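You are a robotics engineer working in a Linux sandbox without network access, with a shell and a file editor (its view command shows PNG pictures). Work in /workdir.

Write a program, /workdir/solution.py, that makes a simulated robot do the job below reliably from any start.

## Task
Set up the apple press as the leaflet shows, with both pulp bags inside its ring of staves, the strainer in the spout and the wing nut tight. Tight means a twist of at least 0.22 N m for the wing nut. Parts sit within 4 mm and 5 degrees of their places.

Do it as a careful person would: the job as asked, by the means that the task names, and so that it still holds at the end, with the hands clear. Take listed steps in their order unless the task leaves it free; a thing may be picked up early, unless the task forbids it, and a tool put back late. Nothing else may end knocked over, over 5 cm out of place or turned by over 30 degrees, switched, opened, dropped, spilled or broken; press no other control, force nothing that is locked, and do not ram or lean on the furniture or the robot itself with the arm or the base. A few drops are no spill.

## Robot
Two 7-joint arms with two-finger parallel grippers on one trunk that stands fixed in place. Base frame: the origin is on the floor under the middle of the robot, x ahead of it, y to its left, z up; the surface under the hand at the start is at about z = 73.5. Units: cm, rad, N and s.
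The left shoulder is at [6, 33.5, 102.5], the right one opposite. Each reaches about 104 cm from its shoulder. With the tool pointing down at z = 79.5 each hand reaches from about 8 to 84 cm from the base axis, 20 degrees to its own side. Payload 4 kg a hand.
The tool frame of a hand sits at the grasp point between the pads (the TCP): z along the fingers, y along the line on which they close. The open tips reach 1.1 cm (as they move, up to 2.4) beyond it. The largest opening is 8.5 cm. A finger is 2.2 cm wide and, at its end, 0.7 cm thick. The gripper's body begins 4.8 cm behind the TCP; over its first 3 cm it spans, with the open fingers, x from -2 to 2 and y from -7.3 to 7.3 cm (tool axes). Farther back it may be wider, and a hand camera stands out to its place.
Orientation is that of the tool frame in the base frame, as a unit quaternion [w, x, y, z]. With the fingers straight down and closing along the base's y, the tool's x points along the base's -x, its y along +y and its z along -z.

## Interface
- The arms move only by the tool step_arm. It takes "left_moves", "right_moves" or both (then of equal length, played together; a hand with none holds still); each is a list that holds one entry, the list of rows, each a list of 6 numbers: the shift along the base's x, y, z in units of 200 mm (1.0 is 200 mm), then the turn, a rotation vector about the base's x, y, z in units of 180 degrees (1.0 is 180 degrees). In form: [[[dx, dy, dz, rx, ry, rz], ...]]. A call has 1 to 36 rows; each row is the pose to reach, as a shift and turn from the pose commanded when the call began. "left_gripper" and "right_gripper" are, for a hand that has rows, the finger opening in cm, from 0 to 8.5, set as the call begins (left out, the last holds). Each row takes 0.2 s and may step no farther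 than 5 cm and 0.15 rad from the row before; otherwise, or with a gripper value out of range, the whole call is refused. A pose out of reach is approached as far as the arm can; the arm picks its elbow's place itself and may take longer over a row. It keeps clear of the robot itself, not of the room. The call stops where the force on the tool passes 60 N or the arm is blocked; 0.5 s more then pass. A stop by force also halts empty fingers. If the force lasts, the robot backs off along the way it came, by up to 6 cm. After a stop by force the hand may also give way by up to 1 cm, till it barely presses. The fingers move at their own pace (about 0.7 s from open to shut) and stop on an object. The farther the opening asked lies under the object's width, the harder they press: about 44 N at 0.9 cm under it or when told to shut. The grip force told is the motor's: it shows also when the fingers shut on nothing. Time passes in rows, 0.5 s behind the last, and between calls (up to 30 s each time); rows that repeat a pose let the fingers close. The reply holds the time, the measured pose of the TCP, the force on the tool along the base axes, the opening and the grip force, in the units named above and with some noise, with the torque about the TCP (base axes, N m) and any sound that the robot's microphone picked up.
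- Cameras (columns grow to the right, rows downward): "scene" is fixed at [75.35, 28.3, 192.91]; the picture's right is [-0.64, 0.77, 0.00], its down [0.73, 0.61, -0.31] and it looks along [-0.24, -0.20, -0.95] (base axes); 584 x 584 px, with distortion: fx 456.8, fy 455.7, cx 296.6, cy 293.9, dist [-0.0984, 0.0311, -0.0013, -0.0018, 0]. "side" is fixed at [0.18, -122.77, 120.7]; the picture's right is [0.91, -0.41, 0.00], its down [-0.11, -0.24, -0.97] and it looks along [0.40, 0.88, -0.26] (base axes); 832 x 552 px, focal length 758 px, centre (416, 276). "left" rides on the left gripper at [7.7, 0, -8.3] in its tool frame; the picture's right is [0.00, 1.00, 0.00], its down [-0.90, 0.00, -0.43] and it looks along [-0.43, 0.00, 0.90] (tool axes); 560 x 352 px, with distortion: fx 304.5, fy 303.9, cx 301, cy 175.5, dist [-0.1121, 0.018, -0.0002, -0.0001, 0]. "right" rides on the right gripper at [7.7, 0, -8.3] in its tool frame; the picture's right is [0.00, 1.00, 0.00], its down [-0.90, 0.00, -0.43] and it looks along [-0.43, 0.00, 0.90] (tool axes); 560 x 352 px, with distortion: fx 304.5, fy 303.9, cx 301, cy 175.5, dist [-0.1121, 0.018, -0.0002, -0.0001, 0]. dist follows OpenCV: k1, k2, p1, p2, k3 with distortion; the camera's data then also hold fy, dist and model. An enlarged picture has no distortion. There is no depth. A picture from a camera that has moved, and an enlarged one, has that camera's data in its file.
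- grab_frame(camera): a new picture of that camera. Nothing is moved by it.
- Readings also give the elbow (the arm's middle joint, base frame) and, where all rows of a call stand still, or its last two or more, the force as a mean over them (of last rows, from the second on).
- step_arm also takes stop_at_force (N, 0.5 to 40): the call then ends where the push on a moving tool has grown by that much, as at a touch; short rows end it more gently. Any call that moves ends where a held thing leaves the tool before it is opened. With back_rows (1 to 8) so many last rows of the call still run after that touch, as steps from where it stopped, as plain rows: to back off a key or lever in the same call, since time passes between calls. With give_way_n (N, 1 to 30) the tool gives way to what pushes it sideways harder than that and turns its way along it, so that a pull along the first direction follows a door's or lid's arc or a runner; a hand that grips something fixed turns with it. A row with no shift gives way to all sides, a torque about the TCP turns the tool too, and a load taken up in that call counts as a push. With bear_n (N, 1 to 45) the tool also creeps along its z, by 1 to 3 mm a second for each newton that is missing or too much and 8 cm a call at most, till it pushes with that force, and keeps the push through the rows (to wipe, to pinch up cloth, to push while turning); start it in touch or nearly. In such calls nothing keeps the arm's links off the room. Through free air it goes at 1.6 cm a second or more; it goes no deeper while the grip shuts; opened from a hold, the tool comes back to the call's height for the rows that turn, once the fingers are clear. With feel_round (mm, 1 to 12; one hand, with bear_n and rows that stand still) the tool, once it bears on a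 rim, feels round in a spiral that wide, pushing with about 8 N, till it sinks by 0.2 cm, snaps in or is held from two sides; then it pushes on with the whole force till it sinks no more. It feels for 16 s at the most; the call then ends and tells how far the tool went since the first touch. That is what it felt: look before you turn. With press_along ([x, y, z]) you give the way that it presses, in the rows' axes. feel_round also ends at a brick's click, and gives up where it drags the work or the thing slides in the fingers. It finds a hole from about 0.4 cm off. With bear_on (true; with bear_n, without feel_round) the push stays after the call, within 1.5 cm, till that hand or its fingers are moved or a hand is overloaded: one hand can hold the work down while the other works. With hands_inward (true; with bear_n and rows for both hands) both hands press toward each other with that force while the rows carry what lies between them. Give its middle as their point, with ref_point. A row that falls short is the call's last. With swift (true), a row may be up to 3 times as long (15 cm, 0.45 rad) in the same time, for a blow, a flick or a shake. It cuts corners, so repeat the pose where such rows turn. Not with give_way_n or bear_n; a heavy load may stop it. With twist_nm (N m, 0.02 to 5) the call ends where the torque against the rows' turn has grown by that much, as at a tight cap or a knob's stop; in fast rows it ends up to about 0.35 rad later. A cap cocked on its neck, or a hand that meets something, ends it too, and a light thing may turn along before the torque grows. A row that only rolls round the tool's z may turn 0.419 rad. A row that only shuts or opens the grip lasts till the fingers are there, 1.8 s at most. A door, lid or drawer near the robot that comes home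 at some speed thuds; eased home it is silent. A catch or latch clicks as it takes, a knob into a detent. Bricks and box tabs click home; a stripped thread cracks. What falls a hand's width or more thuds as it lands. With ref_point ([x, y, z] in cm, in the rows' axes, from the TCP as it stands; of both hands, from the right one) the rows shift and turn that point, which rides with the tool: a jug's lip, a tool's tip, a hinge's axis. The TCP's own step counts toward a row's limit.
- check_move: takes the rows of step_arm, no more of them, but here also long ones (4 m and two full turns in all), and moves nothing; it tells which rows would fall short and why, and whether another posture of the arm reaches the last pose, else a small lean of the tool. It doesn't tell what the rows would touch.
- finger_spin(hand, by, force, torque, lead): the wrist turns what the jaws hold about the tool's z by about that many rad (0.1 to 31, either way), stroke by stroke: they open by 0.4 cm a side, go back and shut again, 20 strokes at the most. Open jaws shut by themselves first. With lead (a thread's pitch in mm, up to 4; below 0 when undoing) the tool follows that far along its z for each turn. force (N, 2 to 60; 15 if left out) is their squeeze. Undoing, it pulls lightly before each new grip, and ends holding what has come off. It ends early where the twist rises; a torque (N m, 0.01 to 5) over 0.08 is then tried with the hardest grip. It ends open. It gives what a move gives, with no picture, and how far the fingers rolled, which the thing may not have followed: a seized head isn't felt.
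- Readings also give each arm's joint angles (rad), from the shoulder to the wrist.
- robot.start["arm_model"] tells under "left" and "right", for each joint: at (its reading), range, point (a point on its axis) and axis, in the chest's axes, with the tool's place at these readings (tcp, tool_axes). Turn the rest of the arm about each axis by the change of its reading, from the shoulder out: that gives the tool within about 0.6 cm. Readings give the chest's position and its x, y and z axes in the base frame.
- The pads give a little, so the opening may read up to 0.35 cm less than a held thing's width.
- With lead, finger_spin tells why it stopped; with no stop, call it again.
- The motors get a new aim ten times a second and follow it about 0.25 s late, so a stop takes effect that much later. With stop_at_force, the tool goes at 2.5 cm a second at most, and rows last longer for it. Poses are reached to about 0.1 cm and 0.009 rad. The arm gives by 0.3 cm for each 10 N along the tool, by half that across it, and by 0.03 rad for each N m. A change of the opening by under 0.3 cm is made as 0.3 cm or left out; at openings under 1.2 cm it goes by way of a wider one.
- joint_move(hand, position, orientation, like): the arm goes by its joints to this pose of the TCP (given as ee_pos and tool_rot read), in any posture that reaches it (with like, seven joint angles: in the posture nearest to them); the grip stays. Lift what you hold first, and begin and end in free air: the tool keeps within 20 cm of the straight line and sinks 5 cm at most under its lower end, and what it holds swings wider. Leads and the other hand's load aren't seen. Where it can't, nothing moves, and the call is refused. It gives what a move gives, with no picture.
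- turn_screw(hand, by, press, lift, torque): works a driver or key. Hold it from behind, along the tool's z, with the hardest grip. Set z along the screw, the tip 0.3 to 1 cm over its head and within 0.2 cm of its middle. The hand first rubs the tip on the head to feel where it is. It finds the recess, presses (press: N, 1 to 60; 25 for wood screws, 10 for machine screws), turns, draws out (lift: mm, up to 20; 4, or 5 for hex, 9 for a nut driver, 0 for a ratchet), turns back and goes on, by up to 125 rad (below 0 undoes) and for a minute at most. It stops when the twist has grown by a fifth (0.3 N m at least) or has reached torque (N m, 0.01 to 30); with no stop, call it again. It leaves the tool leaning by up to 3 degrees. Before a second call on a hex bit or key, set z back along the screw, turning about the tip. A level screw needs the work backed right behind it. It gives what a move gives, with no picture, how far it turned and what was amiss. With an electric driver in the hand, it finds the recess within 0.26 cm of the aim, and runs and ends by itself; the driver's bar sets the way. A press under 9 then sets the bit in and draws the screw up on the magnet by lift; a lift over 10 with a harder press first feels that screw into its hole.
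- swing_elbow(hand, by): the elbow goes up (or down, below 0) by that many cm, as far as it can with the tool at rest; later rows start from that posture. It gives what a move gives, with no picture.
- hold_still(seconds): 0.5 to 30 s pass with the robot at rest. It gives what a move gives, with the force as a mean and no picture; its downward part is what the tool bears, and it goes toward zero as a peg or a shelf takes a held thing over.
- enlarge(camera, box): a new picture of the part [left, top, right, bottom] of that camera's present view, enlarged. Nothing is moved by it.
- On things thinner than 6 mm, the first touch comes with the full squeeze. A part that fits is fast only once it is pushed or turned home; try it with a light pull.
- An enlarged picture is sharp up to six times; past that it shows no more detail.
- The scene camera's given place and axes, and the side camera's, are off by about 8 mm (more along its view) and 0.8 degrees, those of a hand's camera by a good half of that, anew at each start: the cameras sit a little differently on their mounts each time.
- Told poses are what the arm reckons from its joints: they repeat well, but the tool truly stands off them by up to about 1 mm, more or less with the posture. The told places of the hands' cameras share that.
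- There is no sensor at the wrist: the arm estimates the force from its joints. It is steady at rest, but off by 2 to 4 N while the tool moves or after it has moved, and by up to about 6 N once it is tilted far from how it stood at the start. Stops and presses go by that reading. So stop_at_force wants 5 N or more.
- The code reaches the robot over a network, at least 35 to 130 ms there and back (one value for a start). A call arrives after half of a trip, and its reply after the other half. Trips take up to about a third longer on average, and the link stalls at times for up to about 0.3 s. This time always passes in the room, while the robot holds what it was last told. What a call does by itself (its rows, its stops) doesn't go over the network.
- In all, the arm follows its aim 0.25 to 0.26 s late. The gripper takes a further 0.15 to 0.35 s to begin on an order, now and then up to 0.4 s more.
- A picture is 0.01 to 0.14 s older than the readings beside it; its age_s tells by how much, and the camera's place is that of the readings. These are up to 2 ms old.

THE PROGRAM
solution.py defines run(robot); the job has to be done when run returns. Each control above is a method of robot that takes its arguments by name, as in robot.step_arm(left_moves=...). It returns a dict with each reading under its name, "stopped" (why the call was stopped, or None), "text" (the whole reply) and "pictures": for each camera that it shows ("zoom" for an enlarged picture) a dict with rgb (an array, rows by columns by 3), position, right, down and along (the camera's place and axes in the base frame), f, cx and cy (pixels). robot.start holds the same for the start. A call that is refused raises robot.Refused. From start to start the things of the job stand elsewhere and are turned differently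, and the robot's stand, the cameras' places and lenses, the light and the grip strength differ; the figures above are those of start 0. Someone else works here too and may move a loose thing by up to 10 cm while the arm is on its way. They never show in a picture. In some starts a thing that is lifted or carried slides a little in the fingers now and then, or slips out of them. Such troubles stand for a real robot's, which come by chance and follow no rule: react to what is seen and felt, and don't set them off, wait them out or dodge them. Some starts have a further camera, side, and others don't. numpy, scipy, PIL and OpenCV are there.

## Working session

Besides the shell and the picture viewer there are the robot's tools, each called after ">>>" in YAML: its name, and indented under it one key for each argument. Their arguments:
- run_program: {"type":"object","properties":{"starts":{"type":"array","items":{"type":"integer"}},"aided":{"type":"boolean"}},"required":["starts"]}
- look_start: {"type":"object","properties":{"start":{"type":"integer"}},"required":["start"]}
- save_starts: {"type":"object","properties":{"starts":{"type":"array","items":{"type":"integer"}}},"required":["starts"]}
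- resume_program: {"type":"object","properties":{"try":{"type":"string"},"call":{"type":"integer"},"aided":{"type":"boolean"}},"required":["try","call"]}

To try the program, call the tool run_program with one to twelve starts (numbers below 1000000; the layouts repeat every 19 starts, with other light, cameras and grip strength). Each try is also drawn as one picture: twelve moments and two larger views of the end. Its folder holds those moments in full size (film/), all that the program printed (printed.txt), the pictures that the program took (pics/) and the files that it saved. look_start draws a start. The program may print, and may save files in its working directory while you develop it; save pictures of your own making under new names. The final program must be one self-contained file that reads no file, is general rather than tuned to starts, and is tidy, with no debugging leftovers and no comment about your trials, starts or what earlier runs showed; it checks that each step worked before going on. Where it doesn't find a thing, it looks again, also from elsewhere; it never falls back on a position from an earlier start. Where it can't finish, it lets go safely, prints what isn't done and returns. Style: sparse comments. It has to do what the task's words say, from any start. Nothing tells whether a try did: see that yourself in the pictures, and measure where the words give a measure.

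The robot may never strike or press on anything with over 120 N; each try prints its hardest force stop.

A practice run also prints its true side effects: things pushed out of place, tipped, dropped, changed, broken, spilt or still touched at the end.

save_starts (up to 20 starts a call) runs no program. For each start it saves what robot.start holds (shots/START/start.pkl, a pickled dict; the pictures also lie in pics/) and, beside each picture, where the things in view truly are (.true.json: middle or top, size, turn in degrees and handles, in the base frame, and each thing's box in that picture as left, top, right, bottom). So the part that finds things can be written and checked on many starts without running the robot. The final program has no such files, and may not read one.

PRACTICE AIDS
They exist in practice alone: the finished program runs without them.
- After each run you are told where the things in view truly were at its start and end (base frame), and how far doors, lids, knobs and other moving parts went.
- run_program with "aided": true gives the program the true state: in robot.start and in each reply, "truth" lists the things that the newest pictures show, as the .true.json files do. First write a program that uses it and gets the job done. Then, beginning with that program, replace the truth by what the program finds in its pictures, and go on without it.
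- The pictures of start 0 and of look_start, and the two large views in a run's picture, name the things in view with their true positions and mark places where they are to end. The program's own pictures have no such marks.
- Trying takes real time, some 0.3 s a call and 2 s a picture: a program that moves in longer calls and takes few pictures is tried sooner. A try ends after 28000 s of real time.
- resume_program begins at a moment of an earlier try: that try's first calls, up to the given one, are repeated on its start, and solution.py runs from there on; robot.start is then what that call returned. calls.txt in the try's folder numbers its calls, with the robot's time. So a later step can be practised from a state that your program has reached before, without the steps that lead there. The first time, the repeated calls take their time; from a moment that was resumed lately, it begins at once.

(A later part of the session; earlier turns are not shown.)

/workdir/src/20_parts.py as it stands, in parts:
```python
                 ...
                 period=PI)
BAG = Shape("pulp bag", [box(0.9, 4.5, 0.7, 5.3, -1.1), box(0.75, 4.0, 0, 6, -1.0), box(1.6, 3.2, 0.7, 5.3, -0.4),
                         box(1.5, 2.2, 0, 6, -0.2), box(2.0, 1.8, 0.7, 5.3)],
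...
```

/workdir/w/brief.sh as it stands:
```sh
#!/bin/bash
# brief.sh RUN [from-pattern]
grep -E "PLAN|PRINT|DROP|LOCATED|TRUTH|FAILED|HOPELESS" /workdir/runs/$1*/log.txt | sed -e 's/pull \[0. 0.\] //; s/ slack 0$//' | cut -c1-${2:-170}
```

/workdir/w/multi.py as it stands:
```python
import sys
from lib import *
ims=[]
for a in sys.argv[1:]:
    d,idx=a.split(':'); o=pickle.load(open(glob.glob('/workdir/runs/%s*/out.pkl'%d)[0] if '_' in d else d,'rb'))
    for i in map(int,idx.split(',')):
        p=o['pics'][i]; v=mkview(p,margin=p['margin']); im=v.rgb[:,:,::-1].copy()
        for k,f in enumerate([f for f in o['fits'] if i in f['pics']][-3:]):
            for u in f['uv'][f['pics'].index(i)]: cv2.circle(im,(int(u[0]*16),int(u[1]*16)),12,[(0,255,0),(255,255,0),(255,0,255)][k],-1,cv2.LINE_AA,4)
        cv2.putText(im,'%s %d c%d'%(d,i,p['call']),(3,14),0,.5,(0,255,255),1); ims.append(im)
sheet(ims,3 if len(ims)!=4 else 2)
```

```bash
cd /workdir; for s in 53 54 56 57 58 59; do echo == $s; w/brief.sh 022_start$s 125 | grep -v "TRUTH.*err 0.[01]\|dropped" | sed 's/PRINT Trouble: the//; s/pulp bag/bag/; s/ t[0-9.]*) \[/) [/' | awk '{print}' | head -42; done
```

```text
== 53
[60] PLAN strainer left cost 0.0 w 2.6 g 0 tray (43.38 38.85 78.88 y11.6 t0.0) -> pan (52.50 17.89 83.48 y-5.9 t0.0)
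[71] DROP strainer swing (48.33 30.00 83.52 y94.0 t1.9)
[88] LOCATED strainer (48.95 30.35 73.65 y43.8) [50.26 28.98 73.65] table
[88] PRINT HOPELESS there is no way to bring the strainer to its place
[88] PLAN bag left cost 1.6 w 3.9 g 41 table (54.72 65.00 79.82 y-89.4 t20.0) -> pan (61.37 14.11 84.82 y-5.9 t20.0)
[104] PLAN bag left cost 1.7 w 3.9 g 5 table (47.47 49.42 79.82 y114.7 t20.0) -> pan (61.96 19.78 84.82 y-5.9 t20.0)
[114] DROP bag up (46.40 51.96 87.27 y-155.4 t0.2)
[131] LOCATED bag (47.40 48.46 75.50 y145.5) [45.5  46.14 75.5 ] table
[131] PLAN bag left cost 4.8 w 6.0 g 93 table (43.30 47.94 76.02 y-39.4 t58.0) -> table (51.48 55.03 79.44 y-151.3 t65.7
[153]  bag did not stay in its place
[169] LOCATED bag (59.59 51.73 75.50 y64.3) [57.04 53.31 75.5 ] table
[169] PLAN bag left cost 7.4 w 6.0 g 82 table (55.62 51.01 76.20 y58.4 t45.0) -> table (51.30 54.91 79.37 y-138.8 t70.0)
[191]  bag did not stay in its place
[207] LOCATED bag (54.40 54.85 75.50 y52.6) [57.   53.35 75.5 ] table
[207] PLAN bag left cost 1.0 w 6.0 g 88 table (57.00 53.35 76.49 y59.9 t0.0) -> table (55.00 54.00 76.49 y90.0 t0.0)
[224] PLAN bag left cost 4.9 w 6.0 g 83 table (55.05 56.84 76.02 y-90.1 t58.0) -> table (51.48 55.03 79.44 y-151.3 t65.7
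[247]  bag did not stay in its place
[263] LOCATED bag (59.69 51.95 75.50 y103.2) [57.07 53.41 75.5 ] table
[263] PLAN bag left cost 1.0 w 6.0 g 88 table (57.07 53.41 76.49 y-118.9 t0.0) -> table (55.00 54.00 76.49 y90.0 t0.0)
[279] PLAN bag left cost 4.6 w 6.0 g 83 table (54.96 56.98 76.02 y-87.9 t58.0) -> table (51.48 55.03 79.44 y-151.3 t65.7
[303]  bag did not stay in its place
[319] LOCATED bag (59.64 51.72 75.50 y71.1) [57.08 53.28 75.5 ] table
[319] PLAN bag left cost 1.0 w 6.0 g 88 table (57.08 53.28 76.49 y-121.4 t0.0) -> table (55.00 54.00 76.49 y90.0 t0.0)
[335] PLAN bag left cost 4.6 w 6.0 g 83 table (54.93 56.96 76.02 y-87.8 t58.0) -> table (51.48 55.03 79.44 y-151.3 t65.7
[359]  bag did not stay in its place
[375] LOCATED bag (59.65 51.83 75.50 y87.1) [57.05 53.32 75.5 ] table
[375] PRINT HOPELESS loop
[376] PRINT drops strai pulp  seated 3 tight False
== 54
[61] PLAN strainer left cost 0.3 w 2.6 g 0 tray (51.37 36.54 78.88 y-0.4 t0.0) -> pan (54.16 12.02 83.48 y-175.7 t0.0)
[78] PLAN bag left cost 1.6 w 3.9 g 29 table (44.11 51.08 79.82 y39.7 t20.0) -> pan (63.56 9.88 84.82 y-175.7 t20.0)
[89] DROP bag swing (62.70 27.34 97.25 y-20.2 t13.6)
[106] LOCATED bag (65.86 26.42 73.65 y80.9) [65.64 26.39 76.65] table
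[106] TRUTH bag [65.8 26.8 76.9] err 0.51
[106] PLAN bag left cost 1.6 w 3.9 g 41 table (59.75 55.88 79.82 y160.1 t20.0) -> pan (63.56 9.88 84.82 y4.3 t20.0)
[115] DROP bag up (57.31 56.98 89.62 y70.3 t1.3)
[132] LOCATED bag (63.52 59.65 75.31 y-34.6) [66.4  60.51 75.38] table
[132] PRINT HOPELESS there is no way to bring the bag to its place
[133] PRINT drops pulp  pulp  seated 2 tight False
== 56
[61] PLAN strainer left cost 0.3 w 2.6 g 0 tray (51.58 21.99 78.88 y0.7 t0.0) -> pan (53.47 1.43 83.48 y-178.9 t0.0)
[71] DROP strainer swing (53.99 5.49 86.90 y-54.8 t0.2)
[88] LOCATED strainer (63.58 8.13 80.62 y15.9) [64.1   6.3  80.67] table
[88] TRUTH strainer [53.5  4.1 73.6] err 12.93
[88] PRINT HOPELESS there is no way to bring the strainer to its place
[88] PLAN bag left cost 1.6 w 3.9 g 29 table (50.75 39.44 79.82 y92.4 t20.0) -> pan (62.74 -1.25 84.82 y-178.9 t20.0)
[106] PLAN bag left cost 0.3 w 3.9 g 12 table (55.24 48.69 79.88 y-20.3 t12.0) -> table (54.00 40.83 82.08 y90.0 t17.0)
[117] DROP bag swing (53.15 48.19 83.38 y-91.4 t7.3)
[134] LOCATED bag (54.66 46.97 73.50 y-94.8) [54.66 46.97 76.5 ] table
[134] PLAN bag left cost 0.3 w 3.9 g 36 table (52.48 47.15 79.88 y-4.8 t12.0) -> table (54.00 43.17 82.08 y90.0 t17.0)
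[152]  bag did not stay in its place
[168] LOCATED bag (58.08 41.22 75.50 y47.7) [60.34 39.25 75.5 ] table
[168] PLAN bag right cost 5.0 w 6.0 g 83 table (58.48 37.11 76.02 y48.9 t58.0) -> table (64.06 -33.15 79.44 y-178.7 t65.
[191]  bag did not stay in its place
[207] LOCATED bag (69.48 -26.16 75.50 y154.5) [ 68.02 -28.78  75.5 ] table
[207] PLAN bag right cost 1.0 w 6.0 g 88 table (68.02 -28.78 76.49 y-29.1 t0.0) -> table (51.00 -10.00 76.49 y90.0 t0.0)
[223] PLAN bag right cost 4.7 w 6.0 g 83 table (51.14 -12.81 76.02 y91.2 t58.0) -> table (64.06 -33.15 79.44 y-178.7 t65
[246]  bag did not stay in its place
[262] LOCATED bag (69.36 -25.93 75.50 y155.2) [ 68.02 -28.61  75.5 ] table
[262] PLAN bag right cost 1.0 w 6.0 g 100 table (68.02 -28.61 76.49 y-26.5 t0.0) -> table (51.00 -10.00 76.49 y90.0 t0.0
[278] PLAN bag right cost 4.9 w 6.0 g 83 table (51.21 -12.91 76.02 y91.4 t58.0) -> table (64.06 -33.15 79.44 y-178.7 t65
[301]  bag did not stay in its place
[317] LOCATED bag (69.46 -26.00 75.50 y154.0) [ 68.06 -28.65  75.5 ] table
[317] PLAN bag right cost 1.0 w 6.0 g 100 table (68.06 -28.65 76.49 y-27.9 t0.0) -> table (51.00 -10.00 76.49 y90.0 t0.0
[333] PLAN bag right cost 4.9 w 6.0 g 83 table (51.18 -12.91 76.02 y91.2 t58.0) -> table (64.06 -33.15 79.44 y-178.7 t65
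[356]  bag did not stay in its place
[372] LOCATED bag (66.70 -31.32 75.50 y130.1) [ 68.1  -28.66  75.5 ] table
[372] PRINT HOPELESS loop
[373] PRINT drops strai pulp  seated 3 tight False
== 57
[76] LOCATED bag (33.69 53.84 73.50 y15.9) [33.69 53.84 76.5 ] table
[76] PLAN strainer right cost 0.3 w 2.6 g 0 tray (34.68 27.74 78.88 y-5.0 t0.0) -> pan (43.78 2.18 83.48 y180.0 t0.0)
[97] PLAN bag right cost 1.6 w 3.9 g 29 table (35.46 10.58 79.82 y63.7 t20.0) -> pan (52.99 -0.67 84.82 y180.0 t20.0)
[101]  bag has been moved
[118] LOCATED bag (40.95 12.17 73.50 y168.0) [40.95 12.17 76.5 ] table
[118] PLAN bag left cost 1.9 w 3.9 g 41 table (41.53 14.89 79.82 y-102.0 t20.0) -> pan (52.99 -0.67 84.82 y-0.0 t20.0)
[135] PLAN bag left cost 1.6 w 3.9 g 5 table (32.93 56.51 79.82 y-74.1 t20.0) -> pan (53.00 5.03 84.82 y-0.0 t20.0)
[146] DROP bag swing (41.87 49.05 94.32 y31.9 t11.1)
[163] LOCATED bag (40.66 54.27 73.50 y15.6) [40.66 54.27 76.5 ] table
[163] PLAN bag left cost 1.6 w 3.9 g 17 table (39.91 56.95 79.82 y105.6 t20.0) -> pan (53.00 5.03 84.82 y180.0 t20.0)
[179] PLAN stave left cost 0.4 w 1.2 g 0 rack (57.54 27.75 85.87 y6.5 t0.0) -> pan (61.57 0.62 90.27 y-105.0 t0.0)
[190] DROP stave swing (62.54 8.91 88.68 y107.4 t0.3)
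[207] LOCATED stave (69.33 11.99 74.10 y14.9) [67.92 17.31 74.1 ] table
[207] PLAN stave left cost 6.9 w 2.2 g 22 table (66.68 21.99 76.14 y104.9 t40.0) -> pan (57.86 9.95 88.84 y-105.0 t50.0)
[223] PLAN stave left cost 0.4 w 1.2 g 0 rack (56.95 32.91 85.87 y6.5 t0.0) -> pan (61.57 0.62 90.27 y-105.0 t0.0)
[234] DROP stave swing (62.49 19.04 89.23 y135.3 t0.6)
[251] LOCATED stave (61.26 18.54 74.10 y-109.0) [56.06 20.32 74.1 ] table
[251] PLAN stave left cost 7.9 w 2.2 g 26 table (59.77 19.05 76.20 y-19.0 t15.0) -> pan (50.05 -3.55 87.92 y45.0 t75.0)
[267] PLAN stave left cost 0.4 w 1.2 g 0 rack (52.18 27.13 85.87 y6.5 t0.0) -> pan (61.57 0.62 90.27 y-105.0 t0.0)
[278] DROP stave swing (57.30 20.19 94.61 y154.0 t1.1)
[295] LOCATED stave (69.99 19.50 74.10 y-103.2) [64.63 20.76 74.1 ] table
[295] PLAN stave right cost 7.4 w 2.2 g 25 table (60.25 21.79 76.23 y-13.2 t30.0) -> pan (57.88 -5.67 88.50 y-75.0 t60.0)
[317] PLAN stave right cost 0.4 w 1.2 g 0 rack (45.76 -13.84 85.87 y-178.8 t0.0) -> pan (61.57 0.62 90.27 y-105.0 t0.0)
[328] DROP stave swing (49.30 -11.23 94.71 y-46.8 t1.3)
[345] LOCATED stave (63.61 -12.26 74.10 y-107.0) [ 58.35 -10.65  74.1 ] table
[345] PLAN stave right cost 7.5 w 2.2 g 27 table (62.10 -11.80 76.20 y163.0 t15.0) pull [ 0.2  -0.98] -> pan (47.95 4.28 87.9
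[358]  pan has been moved
[379] LOCATED pan (55.77 2.26 73.50 y-180.0) [54.57  2.26 83.35] table
[379] PLAN stave right cost 9.0 w 2.2 g 27 table (62.09 -11.76 76.20 y163.0 t15.0) pull [ 0.2  -0.98] -> pan (47.95 4.35 87.9
[391]  pan has been moved
[412] LOCATED pan (55.77 2.25 73.50 y180.0) [54.57  2.25 83.35] table
[412] PLAN stave right cost 10.5 w 2.2 g 27 table (62.02 -11.69 76.20 y162.9 t15.0) pull [ 0.19 -0.98] -> pan (47.95 4.35 87.
[424]  pan has been moved
[445] LOCATED pan (55.76 2.26 73.50 y-180.0) [54.56  2.26 83.35] table
[445] PLAN stave right cost 12.0 w 2.2 g 27 table (62.00 -11.65 76.20 y163.0 t15.0) pull [ 0.19 -0.98] -> pan (47.93 4.36 87.
[457]  pan has been moved
[478] LOCATED pan (55.75 2.28 73.50 y180.0) [54.55  2.28 83.35] table
[478] PLAN stave right cost 13.5 w 2.2 g 27 table (61.97 -11.61 76.20 y163.2 t15.0) pull [ 0.19 -0.98] -> pan (47.92 4.38 87.
[490]  pan has been moved
[499] PRINT HOPELESS loop
[501] PRINT drops pulp  stave stave stave stave seated 6 tight False
== 58
[60] PLAN strainer left cost 0.4 w 2.6 g 2 tray (37.17 34.16 78.85 y-166.7 t10.0) -> pan (44.47 8.01 83.45 y1.7 t10.0)
[71] DROP strainer swing (39.20 30.87 81.26 y-45.0 t6.7)
[88] LOCATED strainer (37.22 33.28 76.38 y-2.7) [35.93 34.67 76.39] table
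[88] PLAN strainer left cost 7.8 w 0.3 g 13 table (33.89 36.86 77.02 y-46.2 t69.7) -> pan (44.76 8.64 83.39 y91.7 t20.0)
[92]  strainer has been moved
[110] LOCATED strainer (37.25 33.28 76.37 y160.6) [35.95 34.66 76.38] table
[110] PLAN strainer left cost 9.3 w 0.3 g 13 table (33.91 36.85 77.03 y-46.2 t69.5) -> pan (44.76 8.64 83.39 y91.7 t20.0)
[114]  strainer has been moved
[132] LOCATED strainer (37.24 33.28 76.37 y-14.2) [35.95 34.66 76.38] table
[132] PLAN strainer left cost 10.8 w 0.3 g 13 table (33.91 36.85 77.02 y-46.3 t69.6) -> pan (44.76 8.64 83.39 y91.7 t20.0)
[136]  strainer has been moved
[154] LOCATED strainer (37.24 33.31 76.39 y-103.7) [35.95 34.7  76.42] table
[154] PLAN strainer left cost 12.2 w 0.3 g 13 table (33.92 36.89 77.07 y-50.3 t69.3) -> pan (44.76 8.64 83.39 y91.7 t20.0)
[163]  strainer has been moved
[181] LOCATED strainer (37.23 33.29 76.36 y-9.6) [35.93 34.68 76.37] table
[181] PLAN strainer left cost 13.9 w 0.3 g 13 table (33.90 36.87 77.00 y-46.3 t69.6) -> pan (44.76 8.64 83.39 y91.7 t20.0)
[185]  strainer has been moved
[203] LOCATED strainer (37.23 33.29 76.39 y-16.4) [35.93 34.67 76.4 ] table
[203] PLAN strainer left cost 15.2 w 0.3 g 13 table (33.90 36.86 77.04 y-46.4 t69.6) -> pan (44.76 8.64 83.39 y91.7 t20.0)
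[207]  strainer has been moved
[225] LOCATED strainer (37.22 33.28 76.36 y-34.1) [35.93 34.67 76.38] table
[225] PRINT HOPELESS loop
[225] PLAN bag left cost 3.1 w 3.9 g 17 table (75.25 33.43 79.82 y145.3 t20.0) -> pan (53.91 11.14 84.82 y-178.3 t20.0)
[234] DROP bag up (77.59 31.86 86.00 y54.6 t0.3)
[251] LOCATED bag (74.97 33.73 73.50 y35.5) [74.97 33.73 76.5 ] table
[251] PLAN bag left cost 3.1 w 3.9 g 5 table (73.35 36.00 79.82 y-54.5 t20.0) -> pan (53.91 11.14 84.82 y1.7 t20.0)
[267] PLAN bag left cost 4.7 w 3.9 g 4 table (71.85 44.37 79.88 y10.0 t12.0) -> pan (59.45 5.60 84.88 y-178.3 t12.0)
[277] DROP bag up (74.31 44.71 96.03 y99.8 t0.1)
[294] LOCATED bag (63.40 54.10 75.50 y89.3) [66.38 54.45 75.5 ] table
[294] PLAN bag left cost 4.2 w 6.0 g 93 table (66.71 51.63 76.02 y96.7 t58.0) -> table (71.48 43.03 79.44 y-151.3 t65.7)
[317]  bag did not stay in its place
[333] LOCATED bag (79.79 39.93 75.50 y73.1) [77.19 41.42 75.5 ] table
[333] PLAN bag left cost 4.2 w 6.0 g 83 table (75.78 38.95 76.02 y60.3 t58.0) -> table (73.37 26.97 79.44 y31.3 t65.7)
[354]  bag did not stay in its place
[370] LOCATED bag (72.49 18.30 75.50 y177.4) [72.39 21.3  75.5 ] table
[370] PLAN bag left cost 1.0 w 6.0 g 100 table (72.39 21.30 76.49 y1.9 t0.0) -> table (72.50 28.60 76.49 y-150.0 t0.0)
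[386] PLAN bag left cost 5.6 w 6.0 g 92 table (70.17 27.32 76.20 y31.2 t45.0) -> table (71.85 43.14 79.37 y-168.8 t70.0)
[409]  bag did not stay in its place
[425] LOCATED bag (77.55 36.48 75.50 y161.5) [75.97 39.03 75.5 ] table
[425] PLAN bag left cost 7.2 w 6.0 g 82 table (73.68 37.60 76.20 y31.8 t45.0) -> table (73.56 27.06 79.37 y18.8 t70.0)
[446]  bag did not stay in its place
[462] LOCATED bag (72.32 18.38 75.50 y177.6) [72.28 21.37 75.5 ] table
== 59
[60] PLAN strainer left cost 0.1 w 2.6 g 0 tray (41.08 28.29 78.88 y-3.1 t0.0) -> pan (42.33 6.04 83.48 y173.3 t0.0)
[69] DROP strainer up (41.23 28.21 82.56 y86.8 t0.2)
[223] TRUTH strainer [41.1 28.6 76.3] err 67.72
[223] PRINT HOPELESS the strainer is not to be found
[223] PLAN bag right cost 1.6 w 3.9 g 29 table (28.51 34.30 79.82 y-149.8 t20.0) -> pan (51.15 2.13 84.82 y173.3 t20.0)
[233] DROP bag up (30.82 35.69 92.27 y-59.6 t0.1)
[251] LOCATED bag (28.62 32.67 73.50 y-53.6) [28.62 32.67 76.5 ] table
[251] PLAN bag right cost 1.6 w 3.9 g 41 table (26.38 31.02 79.82 y36.4 t20.0) -> pan (51.15 2.13 84.82 y-6.7 t20.0)
[267] PLAN bag left cost 2.3 w 3.9 g 17 table (43.64 43.21 79.82 y-107.4 t20.0) -> pan (51.81 7.79 84.82 y173.3 t20.0)
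[278] DROP bag up (44.50 45.75 83.57 y162.2 t0.1)
[295] LOCATED bag (42.99 44.26 73.50 y158.7) [42.99 44.26 76.5 ] table
[295] PLAN bag left cost 2.4 w 3.9 g 5 table (41.98 41.67 79.82 y68.7 t20.0) -> pan (51.81 7.79 84.82 y-6.7 t20.0)
[312] PLAN stave left cost 0.4 w 1.2 g 0 rack (60.11 20.76 85.87 y-1.4 t0.0) -> pan (59.82 2.42 90.27 y-111.7 t0.0)
[323] DROP stave swing (59.79 2.36 87.99 y68.4 t0.2)
[342] LOCATED stave (61.48 -13.74 74.10 y130.7) [ 65.65 -10.16  74.1 ] table
[342] PLAN stave right cost 6.8 w 2.2 g 23 table (61.98 -13.32 76.14 y40.7 t40.0) -> pan (59.23 -1.68 88.84 y-51.7 t50.0)
[359] PLAN stave right cost 0.5 w 1.2 g 2 rack (49.91 -12.10 85.85 y-178.0 t10.0) -> pan (59.72 2.16 90.25 y68.3 t10.0)
[376] PLAN stave left cost 0.7 w 1.2 g 0 rack (60.24 25.96 85.87 y-1.4 t0.0) -> pan (60.18 5.50 90.27 y-81.7 t0.0)
[387] DROP stave up (60.24 25.89 94.14 y178.9 t0.1)
[404] LOCATED stave (60.19 26.05 74.05 y178.6) [60.19 26.03 79.55] rack
[404] PLAN stave left cost 0.5 w 1.2 g 1 rack (60.46 26.01 85.79 y-1.4 t10.0) -> pan (60.14 5.77 90.25 y98.3 t10.0)
[421] PLAN stave left cost 0.4 w 1.2 g 0 rack (54.71 20.89 85.87 y-1.4 t0.0) -> pan (55.11 -1.30 90.27 y-171.7 t0.0)
[442] PRINT drops strai pulp  pulp  stave stave seated 7 tight False
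```

```bash
cd /workdir; ls runs/022_start5*/pics/000_side.png; grep "MARK c" runs/022_start53/log.txt | head -5; sed -n '/^\[131\] PLAN/,/^\[153\]/p' runs/022_start53/log.txt | grep -v " fit" | cut -c1-170; cd w; python multi.py 022_start53:$(grep -o "pics \[[0-9]*\]" ../runs/022_start53/log.txt | sed -n '1,200p' >/dev/null; sed -n '/^\[131\] PLAN/,/^\[153\]/p' ../runs/022_start53/log.txt | grep -o "pics \[[0-9]*\]" | uniq | tr -dc '0-9\n' | paste -sd,)
```

```text
runs/022_start50/pics/000_side.png
runs/022_start51/pics/000_side.png
runs/022_start52/pics/000_side.png
runs/022_start53/pics/000_side.png
runs/022_start54/pics/000_side.png
runs/022_start55/pics/000_side.png
runs/022_start56/pics/000_side.png
runs/022_start57/pics/000_side.png
runs/022_start58/pics/000_side.png
runs/022_start59/pics/000_side.png
[60] MARK c60
[88] MARK c88
[104] MARK c104
[131] MARK c131
[169] MARK c169
[131] PLAN pulp bag left cost 4.8 w 6.0 g 93 table (43.30 47.94 76.02 y-39.4 t58.0) pull [0. 0.] -> table (51.48 55.03 79.44 y-151.3 t65.7) slack 0
[132]   step l 2 {'left_gripper': 7.6} t355 [44.16 58.35 93.08] g 7.65 F [-3.1 -1.1  0.7] M [ 0.27 -0.22  0.04]  
[133]   join l   t359 [43.29 47.94 83.52] g 7.65 F [0.7 0.  1.2] M [ 0.21  0.14 -0.15]  
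[134]   step l 3  t360 [43.29 47.97 81.01] g 7.65 F [ 1.1 -0.2  1.4] M [ 0.15  0.07 -0.23]  
[136]   step l 4 {'stop_at_force': 9} t363 [43.35 47.78 76.03] g 7.65 F [-1.8 -1.   2.6] M [0.3  0.15 0.05]  
[137]   step l 2 {'left_gripper': 4.5} t364 [43.34 47.81 76.06] g 6.0 F [-1.3 -0.7  2.9] M [0.3  0.18 0.02]  
[138]   step l 6  t366 [43.28 47.83 80.98] g 6.0 F [ 0.1  1.1 -2.1] M [-0.01 -0.03 -0.46]  
[139]   step l 7  t369 [43.29 47.77 88.54] g 6.0 F [ 0.9  1.1 -2.1] M [-0.09 -0.01 -0.48]  
[140] joint_move REFUSED it found no way there; nothing moved
[141]   step l 36  t377 [49.45 53.25 89.13] g 6.0 F [-1.4 -1.2 -1.4] M [-0.03  0.01 -0.05]  
[142]   step l 19  t381 [51.47 55.   89.4 ] g 6.0 F [-0.6 -0.8 -1. ] M [ 0.11  0.1  -0.2 ]  
[143]   step l 5  t383 [51.46 55.02 84.4 ] g 6.0 F [-0.3 -0.4 -0.1] M [ 0.26  0.12 -0.21]  
[144] HOLD pulp bag pic 50 [0.96 0.86 0.86 0.56] (dz-0.01 x0.00 p-0.2 y0.2) 
[145]   step l 5 {'stop_at_force': 9} t386 [51.46 55.01 81.42] g 6.0 F [-2.5 -0.1 -0.5] M [0.25 0.1  0.06]  
[146]   step l 30 {'stop_at_force': 7} t392 [51.48 55.08 79.32] g 6.0 F [-1.2  0.1  2. ] M [ 0.25  0.03 -0.2 ] stopped in row 27 (left hand): the force on the tool change
[146] LOWERED pulp bag short -0.12 offset [0. 0. 0.]
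[147]   step l 2 {'left_gripper': 6.8} t393 [51.42 55.05 79.31] g 6.8 F [-0.9 -0.7  0.7] M [ 0.28  0.03 -0.29]  
[148]   step l 6  t395 [48.48 59.11 79.27] g 6.8 F [-0.2 -2.   2.1] M [ 0.46  0.23 -0.11]  
[150]   step l 11  t398 [48.51 59.13 91.85] g 6.8 F [-2.1 -0.1  0.1] M [ 0.15 -0.05 -0.19]  
[151]   step l 2 {'left_gripper': 8.5} t399 [48.51 59.13 91.85] g 8.51 F [-2.1  0.   0.3] M [ 0.15 -0.01 -0.17]  
[152]   join l   t405 [ 52.56  49.2  101.25] g 8.51 F [-0.3 -0.4 -1. ] M [-0.18  0.    0.19]  
```

View /workdir/w/a.png

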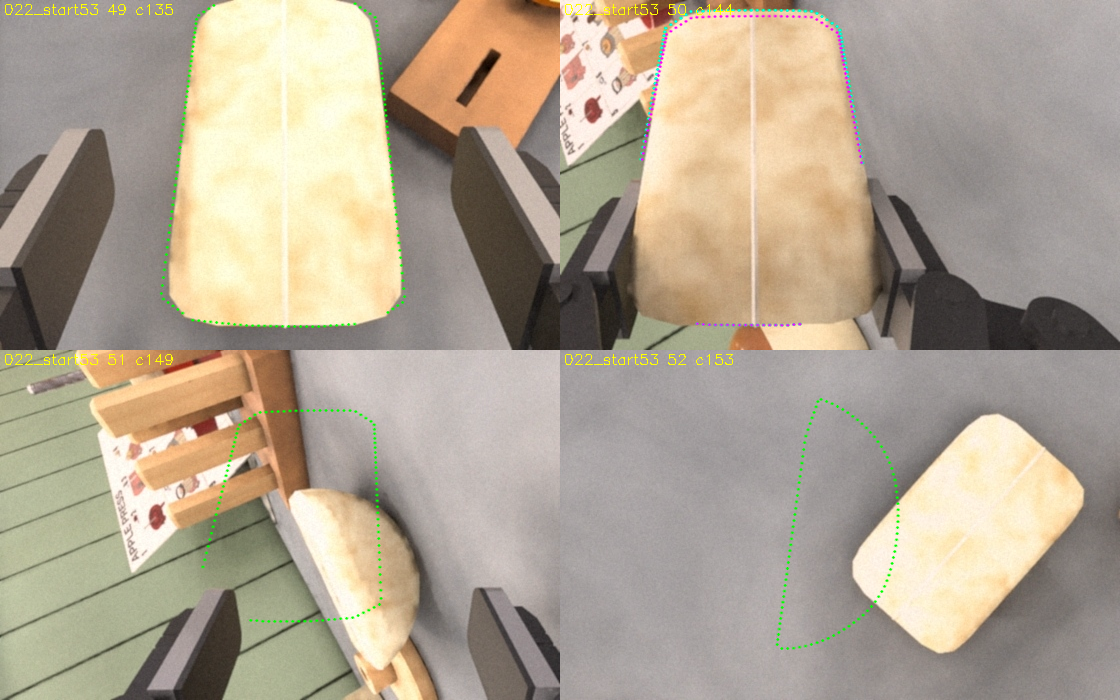

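```bash
cd /workdir; wc -l src/*; cat build.sh; cat src/00_head.py src/10_arm.py
```

```text
  138 src/00_head.py
  157 src/10_arm.py
  258 src/20_parts.py
  279 src/30_vision.py
  127 src/35_hunt.py
  109 src/40_motion.py
  132 src/45_grasps.py
  172 src/50_scene.py
  320 src/60_job.py
 1692 total
#!/bin/bash
# build.sh            -> final solution;  build.sh w/x.py -> debug build with that driver
cd /workdir
if [ -z "$1" ]; then cat src/*.py > solution.py; else cat src/*.py w/dbg.py "$1" > solution.py; fi
python -c "import ast;ast.parse(open('/workdir/solution.py').read())"
"""Sets up the apple press: strainer, bags, staves, hoop, plate, block, washer, wing nut."""
import collections
import contextlib
import functools
import itertools

import cv2
import numpy as np
from scipy.spatial import ConvexHull
from scipy.spatial.transform import Rotation

PI = np.pi
rad = np.radians
inv = np.linalg.inv
UP = np.array([0.0, 0.0, 1.0])
TABLE = 73.5


class Trouble(Exception):
    """A step did not work out; the job may try it again."""


class Hopeless(Exception):
    """The job cannot be finished."""


class Astray(Trouble):
    """A thing is not where it was taken to be."""

    def __init__(self, thing, how):
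        super().__init__("the %s %s" % (thing.shape.name, how))
        self.thing = thing


# ---------------------------------------------------------------- geometry (cm, rad; poses are 4 x 4)

def rot_z(a):
    c, s = np.cos(a), np.sin(a)
    return np.array([[c, -s, 0], [s, c, 0], [0, 0, 1.0]])


def rot_y(a):
    c, s = np.cos(a), np.sin(a)
    return np.array([[c, 0, s], [0, 1.0, 0], [-s, 0, c]])


def rot_v(v):
    return cv2.Rodrigues(np.array(v, float))[0]


def log_r(R):
    return Rotation.from_matrix(R).as_rotvec()


def wrap(a, period=2 * PI):
    return (a + period / 2) % period - period / 2


def norm(v):
    return float(np.linalg.norm(v))


def unit(v):
    return v / norm(v)


def pose(p=(0, 0, 0), R=np.eye(3)):
    T = np.eye(4)
    T[:3, :3], T[:3, 3] = R, p
    return T


def flat(x=0.0, y=0.0, z=0.0, yaw=0.0):
    return pose((x, y, z), rot_z(yaw))


def pos(T):
    return T[:3, 3]


def yaw_of(T):
    return np.arctan2(T[1, 0], T[0, 0])


def tilt_of(T):
    return np.arccos(np.clip(T[2, 2], -1, 1))


def apply(T, points):
    return np.asarray(points, float) @ T[:3, :3].T + T[:3, 3]


def shifted(T, shift):
    return pose(pos(T) + shift, T[:3, :3])


def raised(T, height):
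    return shifted(T, height * UP)


def turned(T, turn, point):
    """T turned by a rotation vector about a point."""
    R = rot_v(turn)
    return pose(point + R @ (pos(T) - point), R @ T[:3, :3])


def twisted(T, twist, point):
    return shifted(turned(T, twist[3:], point), twist[:3])


def difference(A, B):
    """Shift and rotation vector that lead from A to B."""
    return pos(B) - pos(A), log_r(B[:3, :3] @ A[:3, :3].T)


def blend(A, B, t):
    shift, turn = difference(A, B)
    return pose(pos(A) + t * shift, rot_v(t * turn) @ A[:3, :3])


def between(stations, step, turn_step):
    """Poses in short steps from the first station through the others."""
    poses = []
    for A, B in zip(stations, stations[1:]):
        shift, turn = difference(A, B)
        n = int(max(norm(shift) / step, norm(turn) / turn_step)) + 1
        poses += [blend(A, B, k / n) for k in range(1, n + 1)]
    return poses


def grid(centre, half, step):
    half = np.broadcast_to(half, 2)
    return np.array(list(itertools.product(*[c + np.arange(-h, h + 1e-6, step) for c, h in zip(centre[:2], half)])))


def hand_rot(yaw, pitch=0.0):
    """Fingers down, camera behind the heading yaw; pitch swings the fingers under the camera."""
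    return rot_z(yaw) @ rot_y(pitch) @ np.diag([-1.0, 1.0, -1.0])


# ---------------------------------------------------------------- arms

CAMERA_PITCH = np.arcsin(0.43)
MOUNT = pose((7.7, 0.0, -8.3), rot_y(-CAMERA_PITCH) @ rot_z(PI / 2))
WIDE = 8.5


def reach(gap):
    """How far the finger tips stand beyond the TCP at this opening."""
    return 2.42 - 5.7 * (1 - np.sqrt(1 - ((gap / 2 - 0.6) / 5.7) ** 2))


def floats(values):
    return [float(v) for v in values]


class Arm:
    def __init__(self, robot, side):
        self.robot, self.side = robot, side
        self.sign = 1.0 if side == "left" else -1.0
        self.mirror = np.diag([1.0, self.sign, 1.0])
        model = robot.start["arm_model"][side]
        points = np.array(model["point"])
        self.shoulder = points[1] + robot.start["chest position"]
        self.upper, self.fore = norm(points[3] - points[1]), norm(points[5] - points[3])
        self.hand = norm(points[5] - model["tcp"])
        self.low, self.high = np.array(model["range"]).T
        self.lens = robot.start["pictures"][side]
        self.cam_error, self.calibrated = np.eye(4), False
        self.held, self.held_gap = None, 0.0
        self.read(robot.start)

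    def read(self, reply, aim=None):
        s = self.side
        w, x, y, z = reply[s + "_tool_rot"]
        self.T = pose(reply[s + "_ee_pos"], Rotation.from_quat([x, y, z, w]).as_matrix())
        self.q = np.array(reply[s + "_joint angles"], float)
        self.torque = np.array(reply[s + "_torque"], float)
        self.gap = float(np.clip(reply[s + "_finger_gap"], 0, WIDE))
        self.stopped = reply["stopped"]
        self.aim = aim if aim is not None and not self.stopped and norm(pos(aim) - pos(self.T)) < 0.3 else self.T
        if self.held and self.gap < self.held_gap - min(0.8, 0.6 * self.held_gap):
            raise Astray(self.let_go(), "slipped out of the fingers")

    def let_go(self):
        thing, self.held = self.held, None
        thing.put(thing.T)
        return thing

    def expect(self, T):
        if norm(pos(T) - pos(self.T)) > 1.5:
            raise Trouble("the %s arm was held up" % self.side)

    def forward(self, q):
        R = rot_z(-q[0]) @ rot_y(q[1])
        p = self.upper * R[:, 2]
        R = R @ rot_z(q[2]) @ rot_y(q[3])
        p = p + self.fore * R[:, 2]
        R = R @ rot_z(q[4]) @ rot_y(q[5]) @ rot_z(q[6] + PI)
        M = self.mirror
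        return pose(self.shoulder + M @ (p + self.hand * R[:, 2]), M @ R @ M)

    def solve(self, T):
        """Joint angles with the elbow up and a cost that grows near the limits, or (None, inf)."""
        M, R = self.mirror, T[:3, :3]
        w = M @ (pos(T) - self.hand * R[:, 2] - self.shoulder)
        d, a, b = norm(w), self.upper, self.fore
        if not 26.0 < d < a + b - 0.5:
            return None, np.inf
        u = w / d
        up = unit(UP - u[2] * u)
        aside = np.cross(up, u)
        along = (a * a - b * b + d * d) / (2 * d)
        best = None, np.inf
        for swivel in (0.3, 0.0, 0.6, -0.3, 0.9):
            e = along * u + np.sqrt(a * a - along ** 2) * (np.cos(swivel) * up + np.sin(swivel) * aside)
            q1, q2 = -np.arctan2(e[1], e[0]), np.arccos(e[2] / a)
            F = rot_z(-q1) @ rot_y(q2)
            f = F.T @ (w - e) / b
            q3, q4 = np.arctan2(f[1], f[0]), np.arccos(min(f[2], 1))
            W = (F @ rot_z(q3) @ rot_y(q4)).T @ M @ R @ M
            q5, q6 = np.arctan2(W[1, 2], W[0, 2]), np.arccos(min(W[2, 2], 1))
            q = np.array([q1, q2, q3, q4, q5, q6, wrap(np.arctan2(W[2, 1], -W[2, 0]) - PI)])
            room = np.minimum(q - self.low, self.high - q)
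            if room.min() < 0.1:
                continue
            tight = np.maximum(0, 1 - np.append(room, (q2, q6, 0.8 * (q4 - 0.15))) / 0.45)
            cost = 3 * (tight ** 2).sum() + 0.5 * (swivel - 0.3) ** 2 + 0.3 * max(0, abs(q5) - 1.2) ** 2
            if cost < best[1]:
                best = q, cost
            if cost < 0.05:
                break
        return best

    def arc(self, A, q0, B, q1):
        """The poses that the hand passes when the joints turn evenly."""
        errors = pos(A) - pos(self.forward(q0)), pos(B) - pos(self.forward(q1))
        for t in np.linspace(0, 1, int(abs(q1 - q0).max() / 0.09 + norm(pos(B) - pos(A)) / 5) + 2):
            yield shifted(self.forward(q0 + t * (q1 - q0)), (1 - t) * errors[0] + t * errors[1])

    def swing(self, goal, q):
        """Follows the arc in legs so nearly straight that the robot does not pick another way."""
        poses = list(self.arc(self.T, self.q, goal, q))[:-1] + [goal]
        joints, points = np.linspace(self.q, q, len(poses)), np.array([pos(T) for T in poses])
        bulge = np.linalg.norm((points - np.linspace(points[0], points[-1], len(poses))) * [1, 1, 2.5], axis=1).max()
        for leg in np.array_split(np.arange(1, len(poses)), int(np.sqrt(bulge / 11)) + 1):
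            T = poses[leg[-1]]
            x, y, z, w = Rotation.from_matrix(T[:3, :3]).as_quat()
            try:
                self.read(self.robot.joint_move(hand=self.side, position=floats(pos(T)), orientation=floats((w, x, y, z)),
                                                like=floats(joints[leg[-1]])), T)
            except self.robot.Refused:
                self.move(*[poses[i] for i in leg], step=4)
            self.expect(T)

    def play(self, poses, grip=None, **options):
        """One call through these TCP poses."""
        steps = [difference(self.aim, T) for T in poses]
        options[self.side + "_moves"] = [[floats(np.r_[shift / 20, turn / PI]) for shift, turn in steps]]
        if grip is not None:
            options[self.side + "_gripper"] = float(np.clip(grip, 0, WIDE))
        self.read(self.robot.step_arm(**options), poses[-1])

    def move(self, *stations, step=2.5, **options):
        """Straight lines through these poses."""
        poses = between([self.aim, *stations], step, 0.1)
        while poses:
            self.play(poses[:35] + poses[:35][-1:], **options)
            poses = [] if self.stopped else poses[35:]

    def settle(self, T, tolerance=0.06):
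        for _ in range(3):
            shift, turn = difference(self.T, T)
            if norm(shift * [1, 1, 0.5]) < tolerance and norm(turn) < 0.007:
                return
            self.aim = blend(self.aim, self.T, 0.4)
            self.move(T)

    def jaws(self, opening):
        if abs(opening - self.gap) > 0.2:
            self.play([self.aim] * 2, grip=opening)

    def view(self, points=None):
        """A picture of the hand's camera, enlarged round the given points."""
        if points is None:
            picture = self.robot.grab_frame(camera=self.side)["pictures"][self.side]
        else:
            size = np.array(self.lens["rgb"].shape[1::-1], float)
            q = apply(inv(self.T @ MOUNT @ self.cam_error), points)
            uv = np.clip(q[:, :2] / np.maximum(q[:, 2:], 1) * self.lens["f"] + [self.lens["cx"], self.lens["cy"]], 0, size)
            half = size / 2 * np.clip(((np.ptp(uv, axis=0) + 8) / size).max(), 0.2, 1)
            middle = np.clip((uv.min(0) + uv.max(0)) / 2, half, size - half)
            picture = self.robot.enlarge(camera=self.side, box=floats(np.r_[middle - half, middle + half]))["pictures"]["zoom"]
        return View(picture, pos(self.T), self.gap, self.cam_error, 0.15 if self.calibrated else 0.6)
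```

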